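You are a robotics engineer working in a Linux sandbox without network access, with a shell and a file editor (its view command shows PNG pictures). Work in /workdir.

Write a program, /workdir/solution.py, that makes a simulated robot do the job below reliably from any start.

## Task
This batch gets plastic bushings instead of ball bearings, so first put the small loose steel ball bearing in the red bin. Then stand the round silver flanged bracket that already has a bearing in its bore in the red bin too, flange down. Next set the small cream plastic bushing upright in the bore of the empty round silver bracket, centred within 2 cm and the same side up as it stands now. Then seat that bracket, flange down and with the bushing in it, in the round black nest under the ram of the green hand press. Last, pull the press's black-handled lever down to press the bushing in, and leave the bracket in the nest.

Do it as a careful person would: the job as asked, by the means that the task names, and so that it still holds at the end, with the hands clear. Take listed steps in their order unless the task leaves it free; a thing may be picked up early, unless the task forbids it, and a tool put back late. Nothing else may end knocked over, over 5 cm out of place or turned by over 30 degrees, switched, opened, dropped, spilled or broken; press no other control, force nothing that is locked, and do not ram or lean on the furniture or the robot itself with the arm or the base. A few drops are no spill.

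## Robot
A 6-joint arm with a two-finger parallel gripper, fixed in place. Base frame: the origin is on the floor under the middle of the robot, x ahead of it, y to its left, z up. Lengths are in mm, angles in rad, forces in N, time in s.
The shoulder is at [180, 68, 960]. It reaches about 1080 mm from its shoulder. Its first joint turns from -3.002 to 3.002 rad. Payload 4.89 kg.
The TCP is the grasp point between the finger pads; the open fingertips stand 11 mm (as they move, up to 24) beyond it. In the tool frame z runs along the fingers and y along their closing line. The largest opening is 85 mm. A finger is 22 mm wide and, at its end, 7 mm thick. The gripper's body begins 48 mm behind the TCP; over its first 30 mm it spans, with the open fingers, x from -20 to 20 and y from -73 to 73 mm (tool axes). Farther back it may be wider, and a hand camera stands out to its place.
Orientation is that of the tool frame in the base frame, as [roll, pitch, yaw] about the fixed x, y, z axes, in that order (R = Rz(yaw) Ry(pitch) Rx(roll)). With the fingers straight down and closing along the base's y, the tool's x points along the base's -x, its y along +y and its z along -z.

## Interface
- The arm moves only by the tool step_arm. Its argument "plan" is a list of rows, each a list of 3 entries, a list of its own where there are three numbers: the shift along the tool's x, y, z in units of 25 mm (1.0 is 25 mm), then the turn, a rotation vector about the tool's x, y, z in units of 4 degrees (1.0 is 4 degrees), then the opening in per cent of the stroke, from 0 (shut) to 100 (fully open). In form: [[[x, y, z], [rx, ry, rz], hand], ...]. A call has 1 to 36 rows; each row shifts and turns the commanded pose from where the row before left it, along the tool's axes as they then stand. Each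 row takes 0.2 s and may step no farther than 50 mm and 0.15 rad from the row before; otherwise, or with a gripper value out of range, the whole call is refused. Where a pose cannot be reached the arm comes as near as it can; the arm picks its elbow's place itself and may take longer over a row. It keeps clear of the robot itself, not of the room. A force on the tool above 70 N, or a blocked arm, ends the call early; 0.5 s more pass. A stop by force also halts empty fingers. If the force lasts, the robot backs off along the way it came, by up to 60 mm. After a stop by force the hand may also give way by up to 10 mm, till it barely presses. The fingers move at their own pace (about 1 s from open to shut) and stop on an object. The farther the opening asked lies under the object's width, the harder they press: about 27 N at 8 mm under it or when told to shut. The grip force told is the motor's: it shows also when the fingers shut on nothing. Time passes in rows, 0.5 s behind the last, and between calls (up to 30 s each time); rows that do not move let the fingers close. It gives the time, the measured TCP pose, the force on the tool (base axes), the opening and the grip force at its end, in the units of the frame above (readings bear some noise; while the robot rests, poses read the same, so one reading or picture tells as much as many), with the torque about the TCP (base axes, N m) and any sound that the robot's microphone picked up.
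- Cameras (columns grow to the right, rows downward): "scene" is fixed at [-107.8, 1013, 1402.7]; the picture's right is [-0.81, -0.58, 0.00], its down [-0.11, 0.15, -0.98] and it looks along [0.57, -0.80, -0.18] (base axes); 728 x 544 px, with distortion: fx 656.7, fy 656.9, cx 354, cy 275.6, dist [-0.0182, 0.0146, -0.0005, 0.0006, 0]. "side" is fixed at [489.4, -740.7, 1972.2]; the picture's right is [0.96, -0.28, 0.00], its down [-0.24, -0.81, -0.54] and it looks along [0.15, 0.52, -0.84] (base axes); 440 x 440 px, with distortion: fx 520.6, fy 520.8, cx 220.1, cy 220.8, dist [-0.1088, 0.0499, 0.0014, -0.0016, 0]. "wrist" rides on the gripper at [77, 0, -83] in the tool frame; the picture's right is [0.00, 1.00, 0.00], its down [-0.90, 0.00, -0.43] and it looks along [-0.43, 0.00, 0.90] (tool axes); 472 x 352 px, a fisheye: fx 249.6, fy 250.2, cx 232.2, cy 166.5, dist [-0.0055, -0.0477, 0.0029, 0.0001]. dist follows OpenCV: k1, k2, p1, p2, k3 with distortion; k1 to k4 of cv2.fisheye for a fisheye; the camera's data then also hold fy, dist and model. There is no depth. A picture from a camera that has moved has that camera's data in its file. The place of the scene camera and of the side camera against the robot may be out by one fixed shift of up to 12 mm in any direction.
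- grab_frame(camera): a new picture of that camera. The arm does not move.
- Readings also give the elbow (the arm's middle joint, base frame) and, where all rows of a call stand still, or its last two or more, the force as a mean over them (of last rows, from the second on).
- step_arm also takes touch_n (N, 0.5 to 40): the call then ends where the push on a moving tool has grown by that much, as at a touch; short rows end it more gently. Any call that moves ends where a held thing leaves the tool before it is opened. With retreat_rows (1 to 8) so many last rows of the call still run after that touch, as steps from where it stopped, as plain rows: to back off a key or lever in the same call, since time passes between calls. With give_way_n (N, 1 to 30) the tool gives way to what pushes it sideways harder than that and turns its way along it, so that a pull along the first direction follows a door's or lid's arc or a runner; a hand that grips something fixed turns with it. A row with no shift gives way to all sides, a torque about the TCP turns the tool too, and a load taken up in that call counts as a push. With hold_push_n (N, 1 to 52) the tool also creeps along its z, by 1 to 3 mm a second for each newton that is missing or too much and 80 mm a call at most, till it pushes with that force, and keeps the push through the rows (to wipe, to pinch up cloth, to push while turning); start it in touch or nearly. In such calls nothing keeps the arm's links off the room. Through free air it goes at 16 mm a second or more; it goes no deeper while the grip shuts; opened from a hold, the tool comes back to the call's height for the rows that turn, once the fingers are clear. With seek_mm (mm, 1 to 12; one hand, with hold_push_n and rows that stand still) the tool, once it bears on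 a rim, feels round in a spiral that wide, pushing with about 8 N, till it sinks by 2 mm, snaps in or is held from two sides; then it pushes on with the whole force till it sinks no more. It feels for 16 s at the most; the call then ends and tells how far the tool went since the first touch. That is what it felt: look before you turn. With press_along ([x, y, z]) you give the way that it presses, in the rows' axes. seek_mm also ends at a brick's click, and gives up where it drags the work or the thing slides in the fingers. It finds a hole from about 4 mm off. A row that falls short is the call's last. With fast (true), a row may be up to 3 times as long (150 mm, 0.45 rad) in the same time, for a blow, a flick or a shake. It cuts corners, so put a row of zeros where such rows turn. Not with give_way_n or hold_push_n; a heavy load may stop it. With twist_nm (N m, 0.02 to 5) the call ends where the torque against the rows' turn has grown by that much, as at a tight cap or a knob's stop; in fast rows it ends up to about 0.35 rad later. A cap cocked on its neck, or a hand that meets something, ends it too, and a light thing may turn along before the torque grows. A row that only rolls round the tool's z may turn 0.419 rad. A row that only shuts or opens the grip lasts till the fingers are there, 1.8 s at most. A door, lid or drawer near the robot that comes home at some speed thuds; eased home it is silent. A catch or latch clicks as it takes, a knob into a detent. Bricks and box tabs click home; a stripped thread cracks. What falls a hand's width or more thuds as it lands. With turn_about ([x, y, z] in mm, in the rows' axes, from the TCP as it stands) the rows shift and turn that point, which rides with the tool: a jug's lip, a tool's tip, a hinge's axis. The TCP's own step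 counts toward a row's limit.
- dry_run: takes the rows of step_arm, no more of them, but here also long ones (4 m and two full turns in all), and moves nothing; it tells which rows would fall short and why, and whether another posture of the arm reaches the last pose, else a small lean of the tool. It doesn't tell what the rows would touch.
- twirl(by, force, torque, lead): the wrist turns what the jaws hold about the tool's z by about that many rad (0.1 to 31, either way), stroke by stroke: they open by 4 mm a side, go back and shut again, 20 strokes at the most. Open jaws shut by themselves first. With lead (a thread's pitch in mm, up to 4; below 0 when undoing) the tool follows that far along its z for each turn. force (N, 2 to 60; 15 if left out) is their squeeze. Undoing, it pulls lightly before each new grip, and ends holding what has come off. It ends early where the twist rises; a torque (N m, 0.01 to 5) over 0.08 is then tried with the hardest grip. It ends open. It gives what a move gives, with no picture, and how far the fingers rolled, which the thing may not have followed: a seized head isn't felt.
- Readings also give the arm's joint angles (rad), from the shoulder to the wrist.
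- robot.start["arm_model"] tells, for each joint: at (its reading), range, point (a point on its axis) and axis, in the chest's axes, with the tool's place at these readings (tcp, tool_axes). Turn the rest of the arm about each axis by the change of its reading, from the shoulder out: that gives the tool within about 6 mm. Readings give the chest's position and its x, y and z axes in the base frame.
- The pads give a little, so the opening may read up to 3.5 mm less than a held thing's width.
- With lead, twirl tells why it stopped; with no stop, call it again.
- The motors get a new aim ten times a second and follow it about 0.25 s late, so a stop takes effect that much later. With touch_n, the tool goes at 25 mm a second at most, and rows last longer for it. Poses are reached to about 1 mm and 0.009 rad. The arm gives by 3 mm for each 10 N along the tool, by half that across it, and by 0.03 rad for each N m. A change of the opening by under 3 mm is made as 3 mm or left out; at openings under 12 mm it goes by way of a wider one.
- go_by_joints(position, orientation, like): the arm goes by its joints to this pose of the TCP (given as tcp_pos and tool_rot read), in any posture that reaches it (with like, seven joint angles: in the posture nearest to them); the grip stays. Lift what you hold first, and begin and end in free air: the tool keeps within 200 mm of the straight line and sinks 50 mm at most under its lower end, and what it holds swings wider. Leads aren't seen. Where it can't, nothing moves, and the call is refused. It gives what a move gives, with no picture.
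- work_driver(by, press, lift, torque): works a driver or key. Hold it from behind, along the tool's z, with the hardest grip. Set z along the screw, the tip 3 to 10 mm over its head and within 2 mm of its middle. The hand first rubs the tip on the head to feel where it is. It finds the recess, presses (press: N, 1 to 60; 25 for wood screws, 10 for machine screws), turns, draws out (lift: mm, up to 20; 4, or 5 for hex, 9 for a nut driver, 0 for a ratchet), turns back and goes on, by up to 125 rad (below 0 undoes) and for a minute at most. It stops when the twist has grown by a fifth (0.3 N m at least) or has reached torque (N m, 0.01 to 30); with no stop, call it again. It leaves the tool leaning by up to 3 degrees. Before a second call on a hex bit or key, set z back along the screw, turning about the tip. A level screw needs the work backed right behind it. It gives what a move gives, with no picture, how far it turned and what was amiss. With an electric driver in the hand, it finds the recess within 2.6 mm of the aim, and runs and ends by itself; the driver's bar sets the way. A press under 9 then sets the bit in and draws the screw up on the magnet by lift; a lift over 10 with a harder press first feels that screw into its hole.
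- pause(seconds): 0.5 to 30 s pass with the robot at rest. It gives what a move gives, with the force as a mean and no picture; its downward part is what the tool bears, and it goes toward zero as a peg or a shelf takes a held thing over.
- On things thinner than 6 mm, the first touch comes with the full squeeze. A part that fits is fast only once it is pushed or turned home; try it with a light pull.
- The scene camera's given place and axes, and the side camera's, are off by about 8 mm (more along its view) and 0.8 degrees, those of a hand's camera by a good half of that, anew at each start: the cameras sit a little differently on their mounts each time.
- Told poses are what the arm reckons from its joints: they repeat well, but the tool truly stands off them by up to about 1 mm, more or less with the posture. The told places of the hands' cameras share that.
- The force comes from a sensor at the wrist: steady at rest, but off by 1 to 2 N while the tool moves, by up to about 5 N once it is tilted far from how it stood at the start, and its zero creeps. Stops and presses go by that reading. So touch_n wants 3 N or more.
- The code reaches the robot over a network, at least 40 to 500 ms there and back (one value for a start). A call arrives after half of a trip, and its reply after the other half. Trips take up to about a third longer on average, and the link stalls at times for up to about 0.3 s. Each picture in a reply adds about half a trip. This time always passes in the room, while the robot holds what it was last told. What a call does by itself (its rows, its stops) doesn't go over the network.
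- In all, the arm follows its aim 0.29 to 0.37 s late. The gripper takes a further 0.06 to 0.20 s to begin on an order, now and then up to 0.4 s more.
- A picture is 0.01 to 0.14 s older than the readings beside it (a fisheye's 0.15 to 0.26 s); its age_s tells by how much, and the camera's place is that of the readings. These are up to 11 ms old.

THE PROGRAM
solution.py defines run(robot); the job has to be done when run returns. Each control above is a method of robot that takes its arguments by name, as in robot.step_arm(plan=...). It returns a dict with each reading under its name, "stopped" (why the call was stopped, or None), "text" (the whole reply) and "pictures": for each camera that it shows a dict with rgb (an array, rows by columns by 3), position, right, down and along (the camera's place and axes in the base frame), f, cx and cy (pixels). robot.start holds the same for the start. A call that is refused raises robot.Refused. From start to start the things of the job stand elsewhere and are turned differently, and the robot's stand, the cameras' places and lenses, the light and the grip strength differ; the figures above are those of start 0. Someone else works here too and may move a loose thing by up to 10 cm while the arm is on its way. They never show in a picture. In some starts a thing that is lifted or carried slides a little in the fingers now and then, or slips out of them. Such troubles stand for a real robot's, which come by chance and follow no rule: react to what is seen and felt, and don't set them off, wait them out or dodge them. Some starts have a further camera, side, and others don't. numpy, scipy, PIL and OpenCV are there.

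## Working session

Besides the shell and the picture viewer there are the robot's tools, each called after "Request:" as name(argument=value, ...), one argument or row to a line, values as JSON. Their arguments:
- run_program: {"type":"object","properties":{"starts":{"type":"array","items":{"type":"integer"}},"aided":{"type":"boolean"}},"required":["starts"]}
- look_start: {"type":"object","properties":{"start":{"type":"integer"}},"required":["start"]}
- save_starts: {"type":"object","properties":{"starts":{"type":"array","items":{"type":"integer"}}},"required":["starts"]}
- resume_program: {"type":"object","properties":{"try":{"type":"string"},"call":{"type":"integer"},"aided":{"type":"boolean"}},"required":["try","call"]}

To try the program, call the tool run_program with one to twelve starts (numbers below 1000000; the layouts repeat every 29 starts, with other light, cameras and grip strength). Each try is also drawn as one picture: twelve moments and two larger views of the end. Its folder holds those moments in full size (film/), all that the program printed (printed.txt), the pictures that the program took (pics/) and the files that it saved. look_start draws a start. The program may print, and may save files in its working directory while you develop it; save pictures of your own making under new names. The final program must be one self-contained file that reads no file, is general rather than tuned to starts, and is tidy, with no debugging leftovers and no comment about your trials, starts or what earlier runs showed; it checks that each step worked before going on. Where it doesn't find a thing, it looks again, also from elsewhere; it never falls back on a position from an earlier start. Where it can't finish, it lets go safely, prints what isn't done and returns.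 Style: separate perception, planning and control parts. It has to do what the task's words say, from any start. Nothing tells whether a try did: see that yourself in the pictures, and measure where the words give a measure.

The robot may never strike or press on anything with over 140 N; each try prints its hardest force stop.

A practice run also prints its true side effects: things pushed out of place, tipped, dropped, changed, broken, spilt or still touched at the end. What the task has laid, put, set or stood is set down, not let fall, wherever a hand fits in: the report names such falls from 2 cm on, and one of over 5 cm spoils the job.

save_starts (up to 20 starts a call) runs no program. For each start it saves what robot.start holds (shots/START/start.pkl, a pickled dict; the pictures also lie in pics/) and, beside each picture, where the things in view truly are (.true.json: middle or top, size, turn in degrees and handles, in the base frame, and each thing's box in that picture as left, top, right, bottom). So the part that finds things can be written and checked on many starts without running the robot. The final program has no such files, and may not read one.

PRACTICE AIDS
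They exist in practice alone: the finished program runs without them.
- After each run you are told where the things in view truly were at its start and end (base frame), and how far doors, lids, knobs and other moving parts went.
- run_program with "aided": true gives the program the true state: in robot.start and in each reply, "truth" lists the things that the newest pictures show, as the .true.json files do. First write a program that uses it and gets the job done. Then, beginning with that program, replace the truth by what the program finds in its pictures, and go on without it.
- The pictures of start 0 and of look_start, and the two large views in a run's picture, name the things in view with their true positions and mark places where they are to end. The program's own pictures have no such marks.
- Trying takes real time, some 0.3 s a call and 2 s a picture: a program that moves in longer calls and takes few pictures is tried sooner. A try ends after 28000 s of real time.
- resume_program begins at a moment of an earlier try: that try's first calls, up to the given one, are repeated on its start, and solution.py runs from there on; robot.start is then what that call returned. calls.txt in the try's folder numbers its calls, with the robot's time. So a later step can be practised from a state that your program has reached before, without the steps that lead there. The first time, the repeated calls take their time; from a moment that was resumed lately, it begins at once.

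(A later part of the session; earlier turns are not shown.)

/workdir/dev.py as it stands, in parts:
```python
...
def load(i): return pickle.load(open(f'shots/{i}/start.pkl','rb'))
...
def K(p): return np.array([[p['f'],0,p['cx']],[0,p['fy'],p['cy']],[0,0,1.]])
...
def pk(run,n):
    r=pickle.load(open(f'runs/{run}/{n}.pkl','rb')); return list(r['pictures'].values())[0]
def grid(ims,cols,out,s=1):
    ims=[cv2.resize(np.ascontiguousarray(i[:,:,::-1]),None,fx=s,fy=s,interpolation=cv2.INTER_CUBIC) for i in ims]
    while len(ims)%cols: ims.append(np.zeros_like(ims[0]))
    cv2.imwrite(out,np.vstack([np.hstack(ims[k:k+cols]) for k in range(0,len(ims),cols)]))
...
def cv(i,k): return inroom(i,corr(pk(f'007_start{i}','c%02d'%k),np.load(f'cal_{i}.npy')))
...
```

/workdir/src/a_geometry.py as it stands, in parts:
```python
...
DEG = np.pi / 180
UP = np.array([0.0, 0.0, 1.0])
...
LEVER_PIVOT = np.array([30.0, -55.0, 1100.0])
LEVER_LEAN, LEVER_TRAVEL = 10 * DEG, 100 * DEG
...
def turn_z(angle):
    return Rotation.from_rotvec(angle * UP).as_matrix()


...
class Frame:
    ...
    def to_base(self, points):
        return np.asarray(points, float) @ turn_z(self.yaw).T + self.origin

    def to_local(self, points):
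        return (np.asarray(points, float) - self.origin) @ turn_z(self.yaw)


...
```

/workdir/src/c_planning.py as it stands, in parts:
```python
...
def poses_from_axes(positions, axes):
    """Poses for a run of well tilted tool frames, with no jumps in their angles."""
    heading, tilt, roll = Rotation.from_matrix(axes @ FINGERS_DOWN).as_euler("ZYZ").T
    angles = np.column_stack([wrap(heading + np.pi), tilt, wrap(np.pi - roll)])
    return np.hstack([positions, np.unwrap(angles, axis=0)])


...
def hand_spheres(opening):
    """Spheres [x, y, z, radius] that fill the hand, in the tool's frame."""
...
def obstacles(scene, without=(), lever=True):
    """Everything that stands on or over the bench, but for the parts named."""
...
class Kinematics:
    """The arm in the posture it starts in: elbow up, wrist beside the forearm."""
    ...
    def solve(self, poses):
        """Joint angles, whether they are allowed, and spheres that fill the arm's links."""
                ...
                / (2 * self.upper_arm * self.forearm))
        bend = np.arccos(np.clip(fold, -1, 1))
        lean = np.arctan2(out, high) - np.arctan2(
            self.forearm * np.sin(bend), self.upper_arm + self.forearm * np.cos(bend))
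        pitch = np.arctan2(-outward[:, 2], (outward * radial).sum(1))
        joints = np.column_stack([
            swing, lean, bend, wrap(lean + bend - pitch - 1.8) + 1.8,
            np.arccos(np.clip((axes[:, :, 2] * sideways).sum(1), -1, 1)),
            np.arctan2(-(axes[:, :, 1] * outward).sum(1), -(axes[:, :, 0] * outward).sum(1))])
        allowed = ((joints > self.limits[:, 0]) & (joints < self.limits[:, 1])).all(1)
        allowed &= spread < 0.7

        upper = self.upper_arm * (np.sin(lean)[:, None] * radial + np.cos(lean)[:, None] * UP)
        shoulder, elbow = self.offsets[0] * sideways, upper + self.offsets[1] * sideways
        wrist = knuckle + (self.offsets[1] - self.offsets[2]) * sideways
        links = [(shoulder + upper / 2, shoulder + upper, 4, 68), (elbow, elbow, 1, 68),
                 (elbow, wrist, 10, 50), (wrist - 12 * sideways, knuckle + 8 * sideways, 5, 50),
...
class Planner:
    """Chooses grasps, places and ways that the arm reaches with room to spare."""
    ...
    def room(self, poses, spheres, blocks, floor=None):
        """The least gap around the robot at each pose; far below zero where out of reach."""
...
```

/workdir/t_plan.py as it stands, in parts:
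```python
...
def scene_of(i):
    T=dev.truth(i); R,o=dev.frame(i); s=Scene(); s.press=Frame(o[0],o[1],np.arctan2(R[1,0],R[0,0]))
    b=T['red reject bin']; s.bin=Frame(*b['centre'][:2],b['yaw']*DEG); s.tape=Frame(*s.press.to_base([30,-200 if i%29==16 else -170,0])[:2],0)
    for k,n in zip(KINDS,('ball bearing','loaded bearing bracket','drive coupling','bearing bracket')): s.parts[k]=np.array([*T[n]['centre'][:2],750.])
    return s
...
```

```bash
cd /workdir; cat fing.py; python -c "
import dev,numpy as np
np.set_printoptions(suppress=True,precision=3,linewidth=170)
s=dev.load(0)
print(s.keys())
for k,v in s['arm_model'].items(): print(k, np.array(v) if k!='note' else v)
print(s['text'][:1500])
"; cat runs/006_start29/printed.txt | tail -40
```

```text
from dev import *
from scipy.optimize import least_squares
np.set_printoptions(suppress=True,precision=2,linewidth=150)
C0=np.array([76.85,0,-82.97])
def nominal(p):
    q=dict(p); q['position']=C0; q['right']=np.array([0,1.,0]); q['down']=np.array([-.9027,0,-.4304]); q['along']=np.array([-.4304,0,.9027]); return q
def lift(xp,y,z,x): P=np.array([xp,y,z]); return C0+(P-C0)*(x-C0[0])/(xp-C0[0])
# dark side is to the right of A->B on the +y finger (sign fixed below)
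S=np.array([
 [[-11,43,-24],[-11,43,4]],
 [[-6,43,10.4],[5,43,10.4]],
 [lift(11,52.6,-9,6.5),lift(11,52.6,-26,6.5)],
 [lift(11,75.2,-43,13.5),lift(11,73.5,-58,13.5)],
 [lift(11,67,-34.9,13),lift(11,70.5,-34.5,13)],
 [[19.5,38.5,-56.5],[19.5,33,-63.5]],
 [lift(-11,35,-44,-15),lift(-11,45,-32,-15)],
 [lift(-11,12.5,-38.3,8),lift(-11,20.5,-38.3,8)],
 [lift(-11,3,-40.7,8),lift(-11,10,-38.8,8)],
 [lift(11,52.8,-28.6,17),lift(11,56,-31.2,17)],
],float)
def pts(S):
    t=np.linspace(0,1,6)[None,:,None]; A=(S[:,:1]*(1-t)+S[:,1:]*t).reshape(-1,3); D=np.repeat(S[:,1]-S[:,0],6,0); D=D/np.linalg.norm(D,axis=1,keepdims=True)*.3
    m=np.array([1,-1,1]); return np.r_[A,A*m],np.r_[D,-D*m]
def px(p,x,S):
    A,D=pts(S); q=corr(p,x); u=proj(q,A); t=proj(q,A+D)-u; t/=np.linalg.norm(t,axis=1,keepdims=True); return u,np.c_[t[:,1],-t[:,0]]
def edges(g,u,n,reach):
    s=np.arange(-reach-1,reach+1.01,.5); P=(u[:,None]+s[None,:,None]*n[:,None]).astype(np.float32)
    pr=cv2.remap(g,P[...,0],P[...,1],cv2.INTER_CUBIC,borderMode=cv2.BORDER_REPLICATE); d=(pr[:,2:]-pr[:,:-2]); s=s[1:-1]
    k=d[:,1:-1].argmax(1)+1; i=np.arange(len(k)); a,b,c=d[i,k-1],d[i,k],d[i,k+1]
    o=s[k]+.25*np.clip((a-c)/np.minimum(a-2*b+c,-1e-6),-1,1); ok=(b>=a)&(b>=c)&(u[:,1]<349)
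    return u+o[:,None]*n,np.clip(b/0.04,0,1)*ok
def gray(im): return cv2.GaussianBlur(np.log(im.astype(np.float32).mean(2)+25),(0,0),.8)
def coarse(p,g,S):
    gx,gy=cv2.Sobel(g,cv2.CV_32F,1,0)/8,cv2.Sobel(g,cv2.CV_32F,0,1)/8; best=(-1e9,)
    for z in np.arange(-9,9.1,1.5):
      for x in np.arange(-9,9.1,.75):
        for y in np.arange(-9,9.1,.75):
            v=np.array([x,y,z,0,0,0]); u,n=px(p,v,S); i=np.clip(u.round().astype(int),0,[471,351])
            sc=np.clip(gx[i[:,1],i[:,0]]*n[:,0]+gy[i[:,1],i[:,0]]*n[:,1],-.06,.06).sum()
            if sc>best[0]: best=(sc,v)
    return best[1]
PR=np.array([4,4,4,.35,.35,.35])
def refine(p,g,x,S,x0=np.zeros(6),sd=PR,reaches=(4,2.5,1.5)):
    for r in reaches:
        u,n=px(p,x,S); e,w=edges(g,u,n,r)
        f=lambda x:np.r_[w*((px(p,x,S)[0]-e)*n).sum(1)/.3,(x-x0)/sd]
        s=least_squares(f,x,loss='soft_l1'); x=s.x
    return x,(e,n,w),s
if __name__=='__main__':
    D=[]
    for i in (1,6,19,29,8,11):
        V=[pk(f'007_start{i}','c%02d'%k) for k in range(17)]; p=nominal(V[0]); g=gray(np.mean([v['rgb'] for v in V],0)); x=np.load(f'cal_{i}.npy')
        D.append([i,p,g,x.copy(),x,np.array([.3,.4,.3,.07,.07,.05])])
    for i in range(40):
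        if i in (1,6,19,29,8,11): continue
        p=nominal(load(i)['pictures']['wrist']); g=gray(p['rgb']); D.append([i,p,g,coarse(p,g,S),np.zeros(6),PR])
    S0=S.copy()
    for it in range(3):
        O=[]
        for d in D:
            d[3],o,s=refine(d[1],d[2],d[3],S,d[4],d[5]); O.append(o)
        def f(v):
            Sx=v[:S.size].reshape(S.shape); X=v[S.size:].reshape(-1,6)
            return np.concatenate([np.r_[w*((px(d[1],x,Sx)[0]-e)*n).sum(1)/.3,(x-d[4])/d[5]] for d,x,(e,n,w) in zip(D,X,O)]+[(Sx-S0).ravel()/3])
        from scipy.sparse import lil_matrix
        m=len(S)*12+6; sp=lil_matrix((m*len(D)+S.size,S.size+6*len(D)),dtype=int); sp[:,:S.size]=1
        for k in range(len(D)): sp[k*m:(k+1)*m,S.size+6*k:S.size+6*k+6]=1
        v=np.r_[S.ravel(),np.concatenate([d[3] for d in D])]
        from scipy.optimize._numdiff import approx_derivative,group_columns
        gr=group_columns(sp)
        for k in range(5):
            r=f(v); J=approx_derivative(f,v,method='2-point',abs_step=1e-4,sparsity=(sp,gr)).toarray(); w=1/(1+r**2/2); v=v-np.linalg.solve(J.T@(J*w[:,None]),J.T@(w*r))
        S=v[:S.size].reshape(S.shape)
        for d,x in zip(D,v[S.size:].reshape(-1,6)): d[3]=x
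        R=f(v)[:m*len(D)].reshape(len(D),m)[:,:-6]*.3
        print(it,np.sqrt((R**2).mean()),np.sqrt((R**2).reshape(len(D),2,-1,6).mean((0,1,3))))
    print(S.round(2).tolist()); np.save('S.npy',S); pickle.dump({d[0]:d[3] for d in D},open('cals.pkl','wb'))
    X=np.array([d[3] for d in D]); print(X.mean(0),X.std(0),abs(X).max(0)); print(np.sqrt((R**2).mean(1)))
    for d in D[:6]:
        x,o,s=refine(d[1],d[2],d[3],S); p=nominal(load(d[0])['pictures']['wrist']); x1=refine(p,gray(p['rgb']),x,S)[0]
        print(d[0],d[4],x-d[4],x1-d[4])
        print('   px err',[ (proj(corr(p,x),P)-proj(corr(p,d[4]),P))[0].round(2) for P in ([0,0,30],[0,0,80],[0,0,300])])
    ims=[]
    for d in D[4:10]:
        im=cv2.resize((255*(d[1]['rgb']/255)**.6).astype(np.uint8),None,fx=2,fy=2); u,n=px(d[1],d[3],S)
        for a,b in zip(u,n): cv2.line(im,tuple((a*2+.5).round().astype(int)),tuple((a*2+.5+b*5).round().astype(int)),(255,0,0))
        ims.append(im[370:])
    grid(ims,2,'v/a.png')
dict_keys(['stopped', 'text', 't', 'tcp_pos', 'tool_rot', 'ft_force', 'ft_torque', 'gripper_width', 'grasp_force', 'joint angles', 'elbow', 'chest position', 'chest axes', 'pictures', 'arm_model'])
at [-1.057  0.027  0.     0.507  0.534  1.569 -1.056]
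range [[-2.967  2.967]
 [-1.658  1.955]
 [ 0.     0.   ]
 [ 0.035  2.862]
 [-1.152  4.765]
 [-2.967  2.967]
 [-3.054  3.054]]
point [[  60.     0.     0. ]
 [ 180.2   67.8    0. ]
 [ 180.2   67.8    0. ]
 [  71.7   -6.4  424.8]
 [ 169.7 -180.2  762.3]
 [ 280.3 -117.8  762.3]
 [ 329.6 -204.9  662.3]]
axis [[ 0.     0.     1.   ]
 [ 0.871  0.491  0.   ]
 [ 0.     0.     0.   ]
 [ 0.871  0.491  0.   ]
 [-0.871 -0.491  0.   ]
 [-0.491  0.871 -0.   ]
 [ 0.002  0.001 -1.   ]]
slides [False False False False False False False]
tcp [ 329.8 -204.8  520.3]
tool_axes [[-1.     0.001 -0.002]
 [ 0.001  1.     0.001]
 [ 0.002  0.001 -1.   ]]
t: 0.0
tcp_pos: [329.6, -204.7, 1480.3]
tool_rot: [3.142, 0.002, 3.14]
ft_force: [0.0, 0.0, 0.0]
ft_torque: [0.0, 0.0, 0.0]
gripper_width: 85.3
grasp_force: 0.0
joint angles: [-1.058, 0.026, 0.0, 0.508, 0.534, 1.569, -1.056]
elbow: [72.0, -6.0, 1385.2]
chest position: [0.0, -0.1, 960.1]
chest axes: [[1.0, -0.0004, 0.0], [0.0004, 1.0, 0.0], [0.0, 0.0, 1.0]]
    T {'name': 'line press ram', 'centre': [740.0, -380.0, 1025.0], 'moves': 'slides', 'axis': [0.0, 0.0, -1.0], 'now': 0.0, 'shut_open': [0.0, 40.0]}
[-1.016, 0.253, 0.0, 1.204, 1.552, 1.417, -1.011]
go [ 518.9 -435.  1144.3] -> [519.5, -435.5, 1144.1] re [ 0.002 -0.002 -0.003] F [0.3, -0.2, 0.7] w 0.0  t 67.5 []
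    T {'name': 'line press lever', 'centre': [799.0, -434.0, 1265.0], 'handles': [[814.0, -435.0, 1350.0]], 'moves': 'turns', 'axis': [0.0, -1.0, 0.0], 'pivot': [770.0, -380.0, 1100.0], 'now': -0.0, 'shut_open': [0.0, 100.0]}
    T {'name': 'line press ram', 'centre': [740.0, -380.0, 1025.0], 'moves': 'slides', 'axis': [0.0, 0.0, -1.0], 'now': 0.0, 'shut_open': [0.0, 40.0]}
[-0.972, 0.302, 0.0, 1.216, 1.52, 1.571, -0.974]
go [ 515. -435. 1100.] -> [515.8, -435.4, 1099.6] re [-0.    -0.004 -0.002] F [0.2, -0.6, 0.9] w 0.0  t 69.1 []
    T {'name': 'line press lever', 'centre': [799.0, -434.0, 1265.0], 'handles': [[814.0, -435.0, 1350.0]], 'moves': 'turns', 'axis': [0.0, -1.0, 0.0], 'pivot': [770.0, -380.0, 1100.0], 'now': -0.0, 'shut_open': [0.0, 100.0]}
    T {'name': 'line press ram', 'centre': [740.0, -380.0, 1025.0], 'moves': 'slides', 'axis': [0.0, 0.0, -1.0], 'now': 0.0, 'shut_open': [0.0, 40.0]}
[-0.923, 0.375, 0.0, 1.215, 1.485, 1.707, -0.918]
    T {'name': 'loaded bearing bracket', 'centre': [703.0, -221.0, 758.0], 'yaw': 66.0, 'tilt': 0, 'foot_top_z': [750.0, 766.0]}
    T {'name': 'drive coupling', 'centre': [740.0, -381.0, 812.0], 'yaw': 122.0, 'tilt': 0, 'foot_top_z': [804.0, 820.0]}
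    T {'name': 'bearing bracket', 'centre': [739.0, -381.0, 808.0], 'yaw': 84.0, 'tilt': 0, 'foot_top_z': [800.0, 816.0]}
    T {'name': 'line press lever', 'centre': [799.0, -434.0, 1265.0], 'handles': [[814.0, -435.0, 1350.0]], 'moves': 'turns', 'axis': [0.0, -1.0, 0.0], 'pivot': [770.0, -380.0, 1100.0], 'now': -0.0, 'shut_open': [0.0, 100.0]}
    T {'name': 'line press ram', 'centre': [740.0, -380.0, 1025.0], 'moves': 'slides', 'axis': [0.0, 0.0, -1.0], 'now': 0.0, 'shut_open': [0.0, 40.0]}
go [ 682.8 -435.  1339.6] -> [682.4, -434.5, 1340.0] re [ 0.     0.    -0.002] F [0.7, 1.0, -1.1] w 0.0  t 73.4 []
hand 70 [682.4, -434.6, 1339.9] 59.3 [0.6, 0.9, -0.8] None
t: 78.3
tcp_pos: [682.4, -434.6, 1339.9]
tool_rot: [-3.14, 1.047, -3.138]
ft_force: [0.5, 1.1, -1.0]
mean force: [0.62, 0.93, -0.91]
ft_torque: [-0.17, -0.09, -0.16]
gripper_width: 59.3
grasp_force: 0.1
joint angles: [-1.037, 0.281, 0.0, 1.222, 2.227, 0.73, -0.703]
elbow: [126.0, -97.9, 1368.0]
chest position: [0.2, -0.1, 959.9]
chest axes: [[1.0, 0.0, 0.0], [0.0, 1.0, 0.0], [0.0, 0.0, 1.0]]
    T {'name': 'loaded bearing bracket', 'centre': [703.0, -221.0, 758.0], 'yaw': 66.0, 'tilt': 0, 'foot_top_z': [750.0, 766.0]}
    T {'name': 'drive coupling', 'centre': [740.0, -381.0, 812.0], 'yaw': 122.0, 'tilt': 0, 'foot_top_z': [804.0, 820.0]}
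    T {'name': 'bearing bracket', 'centre': [739.0, -381.0, 808.0], 'yaw': 84.0, 'tilt': 0, 'foot_top_z': [800.0, 816.0]}
    T {'name': 'line press lever', 'centre': [799.0, -434.0, 1265.0], 'handles': [[814.0, -435.0, 1350.0]], 'moves': 'turns', 'axis': [0.0, -1.0, 0.0], 'pivot': [770.0, -380.0, 1100.0], 'now': -0.0, 'shut_open': [0.0, 100.0]}
    T {'name': 'line press ram', 'centre': [740.0, -380.0, 1025.0], 'moves': 'slides', 'axis': [0.0, 0.0, -1.0], 'now': 0.0, 'shut_open': [0.0, 40.0]}
go [ 596.2 -435.  1389.6] -> [595.8, -435.2, 1389.8] re [ 0.    -0.002 -0.002] F [1.1, 1.3, -1.0] w 59.3  t 80.2 []
    T {'name': 'loaded bearing bracket', 'centre': [703.0, -221.0, 758.0], 'yaw': 66.0, 'tilt': 0, 'foot_top_z': [750.0, 766.0]}
    T {'name': 'drive coupling', 'centre': [740.0, -381.0, 812.0], 'yaw': 122.0, 'tilt': 0, 'foot_top_z': [804.0, 820.0]}
    T {'name': 'bearing bracket', 'centre': [739.0, -381.0, 808.0], 'yaw': 84.0, 'tilt': 0, 'foot_top_z': [800.0, 816.0]}
    T {'name': 'line press lever', 'centre': [799.0, -434.0, 1265.0], 'handles': [[814.0, -435.0, 1350.0]], 'moves': 'turns', 'axis': [0.0, -1.0, 0.0], 'pivot': [770.0, -380.0, 1100.0], 'now': -0.0, 'shut_open': [0.0, 100.0]}
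    T {'name': 'line press ram', 'centre': [740.0, -380.0, 1025.0], 'moves': 'slides', 'axis': [0.0, 0.0, -1.0], 'now': 0.0, 'shut_open': [0.0, 40.0]}
```

View /workdir/start0/pics/000_scene.png

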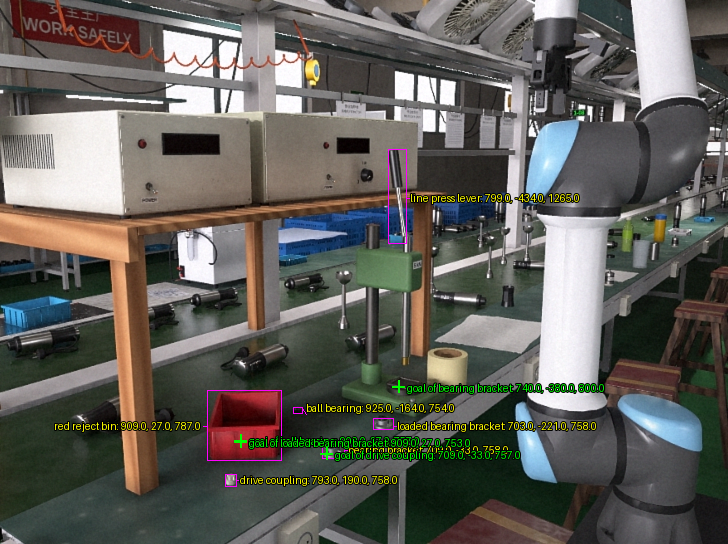

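```bash
cd /workdir; sed -i 's/np.arctan2(-(axes\[:, :, 1\] \* outward).sum(1), -(axes\[:, :, 0\] \* outward).sum(1))/np.arctan2((axes[:, :, 1] * outward).sum(1), -(axes[:, :, 0] * outward).sum(1))/' src/c_planning.py
cat > t_lever.py <<'E'
from t_plan import *
seen={}
for i in range(29):
    s=scene_of(i); K=Kinematics(dev.load(i)); key=tuple(np.round(s.press.to_local(K.base)[:2],-1))+(round(s.press.yaw/DEG),)
    seen.setdefault(key,[]).append(i)
print(seen); print({k:v for k,v in vars(K).items() if k!='limits'})
def arc(press,angles,az,slant,flip,reach):
    sw=Rotation.from_rotvec(np.outer(LEVER_LEAN-angles,[0,1,0])).as_matrix()
    pt=np.array([np.cos(az)*np.sin(slant),-np.sin(az)*np.sin(slant),-np.cos(slant)]); cl=flip*np.array([np.sin(az),np.cos(az),0])
    g=np.column_stack([np.cross(cl,pt),cl,pt])
    return poses_from_axes(press.to_base(LEVER_PIVOT+sw@(reach*UP-4*pt)),turn_z(press.yaw)@sw@g)
for key,L in seen.items():
    s=scene_of(L[0]); P=Planner(Kinematics(dev.load(L[0])),s); B=obstacles(s,lever=False); sp=hand_spheres(50)
    print(key,L)
    for reach in (225,255):
      print(' reach',reach,' (cols az 0..105; entry: min elbow, min sin q6, gap)')
      for slant in range(30,131,15):
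        row=[]
        for az in range(0,106,15):
            best='      -       '
            for flip in (1,-1):
                a=arc(s.press,np.linspace(0,95*DEG,20),az*DEG,slant*DEG,flip,reach); j,ok,_,_=P.arm.solve(a)
                if ok.all() and np.abs(np.diff(j,axis=0)).max()<.8: best='%+d %.2f %.2f %3d'%(flip,j[:,2].min(),np.sin(j[:,4]).min(),P.room(a,sp,B).min())
            row.append(best.ljust(16))
        print('  %3d'%slant,'|'.join(row))
E
python t_lever.py
```

```text
{(np.float64(-680.0), np.float64(380.0), 0): [0, 2, 3, 7, 8, 9, 10, 12, 13, 14, 17, 20, 21, 22, 25, 26], (np.float64(-730.0), np.float64(380.0), 0): [1, 4, 5, 18, 19, 27, 28], (np.float64(-730.0), np.float64(430.0), 0): [6, 11, 16], (np.float64(-330.0), np.float64(790.0), 135): [15], (np.float64(-700.0), np.float64(340.0), 45): [23, 24]}
{'base': array([ 60.2,   0.1, 960. ]), 'upper_arm': np.float64(425.001947066013), 'forearm': np.float64(391.9369364195541), 'offsets': [np.float64(138.00053), np.float64(6.9431600000000016), np.float64(134.01565)], 'wrist_link': np.float64(99.97673999999999), 'tool_length': np.float64(241.97545000000008)}
(np.float64(-680.0), np.float64(380.0), 0) [0, 2, 3, 7, 8, 9, 10, 12, 13, 14, 17, 20, 21, 22, 25, 26]
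 reach 225  (cols az 0..105; entry: min elbow, min sin q6, gap)
   30       -         |      -         |      -         |      -         |      -         |      -         |      -         |      -         
   45       -         |      -         |      -         |      -         |      -         |      -         |      -         |      -         
   60       -         |      -         |      -         |      -         |      -         |-1 0.51 0.74  20|      -         |      -         
   75       -         |      -         |      -         |      -         |      -         |+1 0.78 0.67  21|-1 0.48 0.44  19|      -         
   90       -         |      -         |      -         |      -         |      -         |+1 0.84 0.66  13|+1 0.35 0.41  -2|      -         
  105       -         |      -         |      -         |      -         |      -         |+1 0.78 0.42 -25|      -         |      -         
  120       -         |      -         |      -         |      -         |      -         |      -         |      -         |      -         
 reach 255  (cols az 0..105; entry: min elbow, min sin q6, gap)
   30       -         |      -         |      -         |      -         |      -         |      -         |      -         |      -         
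   45       -         |      -         |      -         |      -         |      -         |      -         |      -         |      -         
   60       -         |      -         |      -         |      -         |      -         |      -         |      -         |      -         
   75       -         |      -         |      -         |      -         |      -         |+1 0.65 0.67  45|      -         |      -         
   90       -         |      -         |      -         |      -         |      -         |+1 0.74 0.66  29|      -         |      -         
  105       -         |      -         |      -         |      -         |      -         |+1 0.69 0.45 -11|      -         |      -         
  120       -         |      -         |      -         |      -         |      -         |      -         |      -         |      -         
(np.float64(-730.0), np.float64(380.0), 0) [1, 4, 5, 18, 19, 27, 28]
 reach 225  (cols az 0..105; entry: min elbow, min sin q6, gap)
   30       -         |      -         |      -         |      -         |      -         |      -         |      -         |      -         
   45       -         |      -         |      -         |      -         |      -         |      -         |      -         |      -         
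   60       -         |      -         |      -         |      -         |-1 0.37 0.87  21|      -         |      -         |      -         
   75       -         |      -         |      -         |      -         |+1 0.72 0.85  21|+1 0.42 0.65  21|      -         |      -         
   90       -         |      -         |      -         |      -         |      -         |+1 0.50 0.62  13|      -         |      -         
  105       -         |      -         |      -         |      -         |      -         |+1 0.37 0.39 -26|      -         |      -         
  120       -         |      -         |      -         |      -         |      -         |      -         |      -         |      -         
 reach 255  (cols az 0..105; entry: min elbow, min sin q6, gap)
   30       -         |      -         |      -         |      -         |      -         |      -         |      -         |      -         
   45       -         |      -         |      -         |      -         |      -         |      -         |      -         |      -         
   60       -         |      -         |      -         |      -         |      -         |      -         |      -         |      -         
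   75       -         |      -         |      -         |      -         |      -         |      -         |      -         |      -         
   90       -         |      -         |      -         |      -         |      -         |+1 0.31 0.64  30|      -         |      -         
  105       -         |      -         |      -         |      -         |      -         |      -         |      -         |      -         
  120       -         |      -         |      -         |      -         |      -         |      -         |      -         |      -         
(np.float64(-730.0), np.float64(430.0), 0) [6, 11, 16]
 reach 225  (cols az 0..105; entry: min elbow, min sin q6, gap)
   30       -         |      -         |      -         |      -         |      -         |      -         |      -         |      -         
   45       -         |      -         |      -         |      -         |      -         |      -         |      -         |      -         
   60       -         |      -         |      -         |      -         |      -         |      -         |      -         |      -         
   75       -         |      -         |      -         |      -         |+1 0.60 0.88  21|      -         |      -         |      -         
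   90       -         |      -         |      -         |      -         |+1 0.73 0.78  22|+1 0.33 0.67  13|      -         |      -         
  105       -         |      -         |      -         |      -         |      -         |      -         |      -         |      -         
  120       -         |      -         |      -         |      -         |      -         |      -         |      -         |      -         
 reach 255  (cols az 0..105; entry: min elbow, min sin q6, gap)
   30       -         |      -         |      -         |      -         |      -         |      -         |      -         |      -         
   45       -         |      -         |      -         |      -         |      -         |      -         |      -         |      -         
   60       -         |      -         |      -         |      -         |      -         |      -         |      -         |      -         
   75       -         |      -         |      -         |      -         |+1 0.42 0.88  43|      -         |      -         |      -         
   90       -         |      -         |      -         |      -         |+1 0.62 0.79  29|      -         |      -         |      -         
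  105       -         |      -         |      -         |      -         |      -         |      -         |      -         |      -         
  120       -         |      -         |      -         |      -         |      -         |      -         |      -         |      -         
(np.float64(-330.0), np.float64(790.0), 135) [15]
 reach 225  (cols az 0..105; entry: min elbow, min sin q6, gap)
   30       -         |      -         |      -         |      -         |      -         |      -         |      -         |      -         
   45       -         |      -         |      -         |      -         |      -         |      -         |      -         |      -         
   60       -         |      -         |      -         |+1 0.46 0.47  24|+1 0.58 0.62  21|+1 0.57 0.72  20|+1 0.42 0.76  21|      -         
   75       -         |      -         |+1 0.32 0.40  27|+1 0.78 0.63  23|+1 0.86 0.80  21|+1 0.84 0.90  21|+1 0.71 0.90 -11|+1 0.42 0.72 -60
   90       -         |      -         |      -         |+1 0.86 0.73  23|+1 0.96 0.91  22|+1 0.94 0.99  13|+1 0.79 0.92  -3|+1 0.44 0.74 -63
  105       -         |      -         |      -         |+1 0.72 0.78   5|+1 0.92 0.94   1|+1 0.90 0.94   1|+1 0.74 0.93 -12|      -         
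  120       -         |      -         |      -         |+1 0.37 0.80 -13|+1 0.72 0.81 -19|+1 0.72 0.78 -21|+1 0.53 0.75 -21|      -         
 reach 255  (cols az 0..105; entry: min elbow, min sin q6, gap)
   30       -         |      -         |      -         |      -         |      -         |      -         |      -         |      -         
   45       -         |      -         |      -         |      -         |      -         |      -         |      -         |      -         
   60       -         |      -         |      -         |      -         |+1 0.39 0.59  43|+1 0.38 0.69  43|      -         |      -         
   75       -         |      -         |+1 0.33 0.39  48|+1 0.67 0.61  46|+1 0.76 0.78  45|+1 0.74 0.88  45|+1 0.59 0.90  -4|      -         
   90       -         |      -         |+1 0.33 0.49  49|+1 0.79 0.72  48|+1 0.88 0.90  46|+1 0.86 0.98  41|+1 0.70 0.92 -16|      -         
  105       -         |      -         |      -         |+1 0.73 0.78  32|+1 0.85 0.94  29|+1 0.83 0.96  22|+1 0.66 0.94   0|      -         
  120       -         |      -         |      -         |+1 0.47 0.80   4|+1 0.66 0.83   0|+1 0.65 0.81   5|+1 0.43 0.78 -13|      -         
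(np.float64(-700.0), np.float64(340.0), 45) [23, 24]
 reach 225  (cols az 0..105; entry: min elbow, min sin q6, gap)
   30       -         |      -         |      -         |      -         |      -         |      -         |      -         |      -         
   45       -         |      -         |      -         |      -         |      -         |      -         |      -         |      -         
   60       -         |      -         |      -         |      -         |      -         |-1 0.47 0.71  20|      -         |      -         
   75       -         |      -         |      -         |      -         |      -         |-1 0.75 0.63  21|-1 0.44 0.40  19|      -         
   90       -         |      -         |      -         |      -         |      -         |+1 0.80 0.59  13|      -         |      -         
  105       -         |      -         |      -         |      -         |      -         |+1 0.73 0.37 -31|      -         |      -         
  120       -         |      -         |      -         |      -         |      -         |      -         |      -         |      -         
 reach 255  (cols az 0..105; entry: min elbow, min sin q6, gap)
   30       -         |      -         |      -         |      -         |      -         |      -         |      -         |      -         
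   45       -         |      -         |      -         |      -         |      -         |      -         |      -         |      -         
   60       -         |      -         |      -         |      -         |      -         |      -         |      -         |      -         
   75       -         |      -         |      -         |      -         |      -         |-1 0.62 0.63  40|      -         |      -         
   90       -         |      -         |      -         |      -         |      -         |+1 0.69 0.61  22|      -         |      -         
  105       -         |      -         |      -         |      -         |      -         |+1 0.63 0.39 -29|      -         |      -         
  120       -         |      -         |      -         |      -         |      -         |      -         |      -         |      -         /workdir/t_lever.py:22: UserWarning: Gimbal lock detected. Setting third angle to zero since it is not possible to uniquely determine all angles.
  a=arc(s.press,np.linspace(0,95*DEG,20),az*DEG,slant*DEG,flip,reach); j,ok,_,_=P.arm.solve(a)
```

```bash
cd /workdir; python - <<'E'
from dev import *
ims=[load(i)['pictures']['wrist']['rgb'] for i in (0,1,6,15,23,16,33,38,24)]
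grid(ims,3,'v/a.png',0.9)
for i in (0,15,23): print(load(i)['tcp_pos'],load(i)['tool_rot'])
ims=[pk('007_start6','c%02d'%k)['rgb'] for k in range(0,12)]
grid(ims,4,'v/b.png',0.8)
for k in range(17):
    p=cv(6,k); print(k,np.round(p['position']),np.round(p['along'],2))
E
```

```text
[329.6, -204.7, 1480.3] [3.142, 0.002, 3.14]
[273.0, 276.0, 1480.0] [3.142, 0.0, 3.141]
[181.5, 342.8, 1480.1] [3.142, 0.0, 3.142]
0 [-277.  249. 1285.] [ 0.43 -0.   -0.9 ]
1 [-315.  249. 1205.] [ 0.94 -0.   -0.33]
2 [-297.  399. 1238.] [ 0.96 -0.    0.27]
3 [-2.980e+02 -1.000e+00  1.238e+03] [ 0.96 -0.    0.27]
4 [-333.   -1.  975.] [ 1.   -0.   -0.08]
5 [-259. -189.  905.] [ 0.82  0.47 -0.33]
6 [-252.   -0.  953.] [ 0.71 -0.01 -0.7 ]
7 [-198.  207.  935.] [ 0.58 -0.58 -0.57]
8 [ -53.  285. 1020.] [ 0.2  -0.54 -0.82]
9 [ 59. 313. 925.] [-0.   -0.87 -0.49]
10 [ 38. 368. 986.] [-0.21 -0.37 -0.9 ]
11 [-79. 349. 985.] [ 0.33 -0.27 -0.9 ]
12 [-77. 249. 956.] [ 0.33  0.28 -0.9 ]
13 [  -5.  224. 1035.] [-0.07  0.43 -0.9 ]
14 [-114.  202.  975.] [ 0.43  0.75 -0.49]
15 [-116.  448. 1012.] [ 0.65 -0.   -0.76]
16 [-117.  249.  932.] [ 0.65 -0.   -0.76]
```

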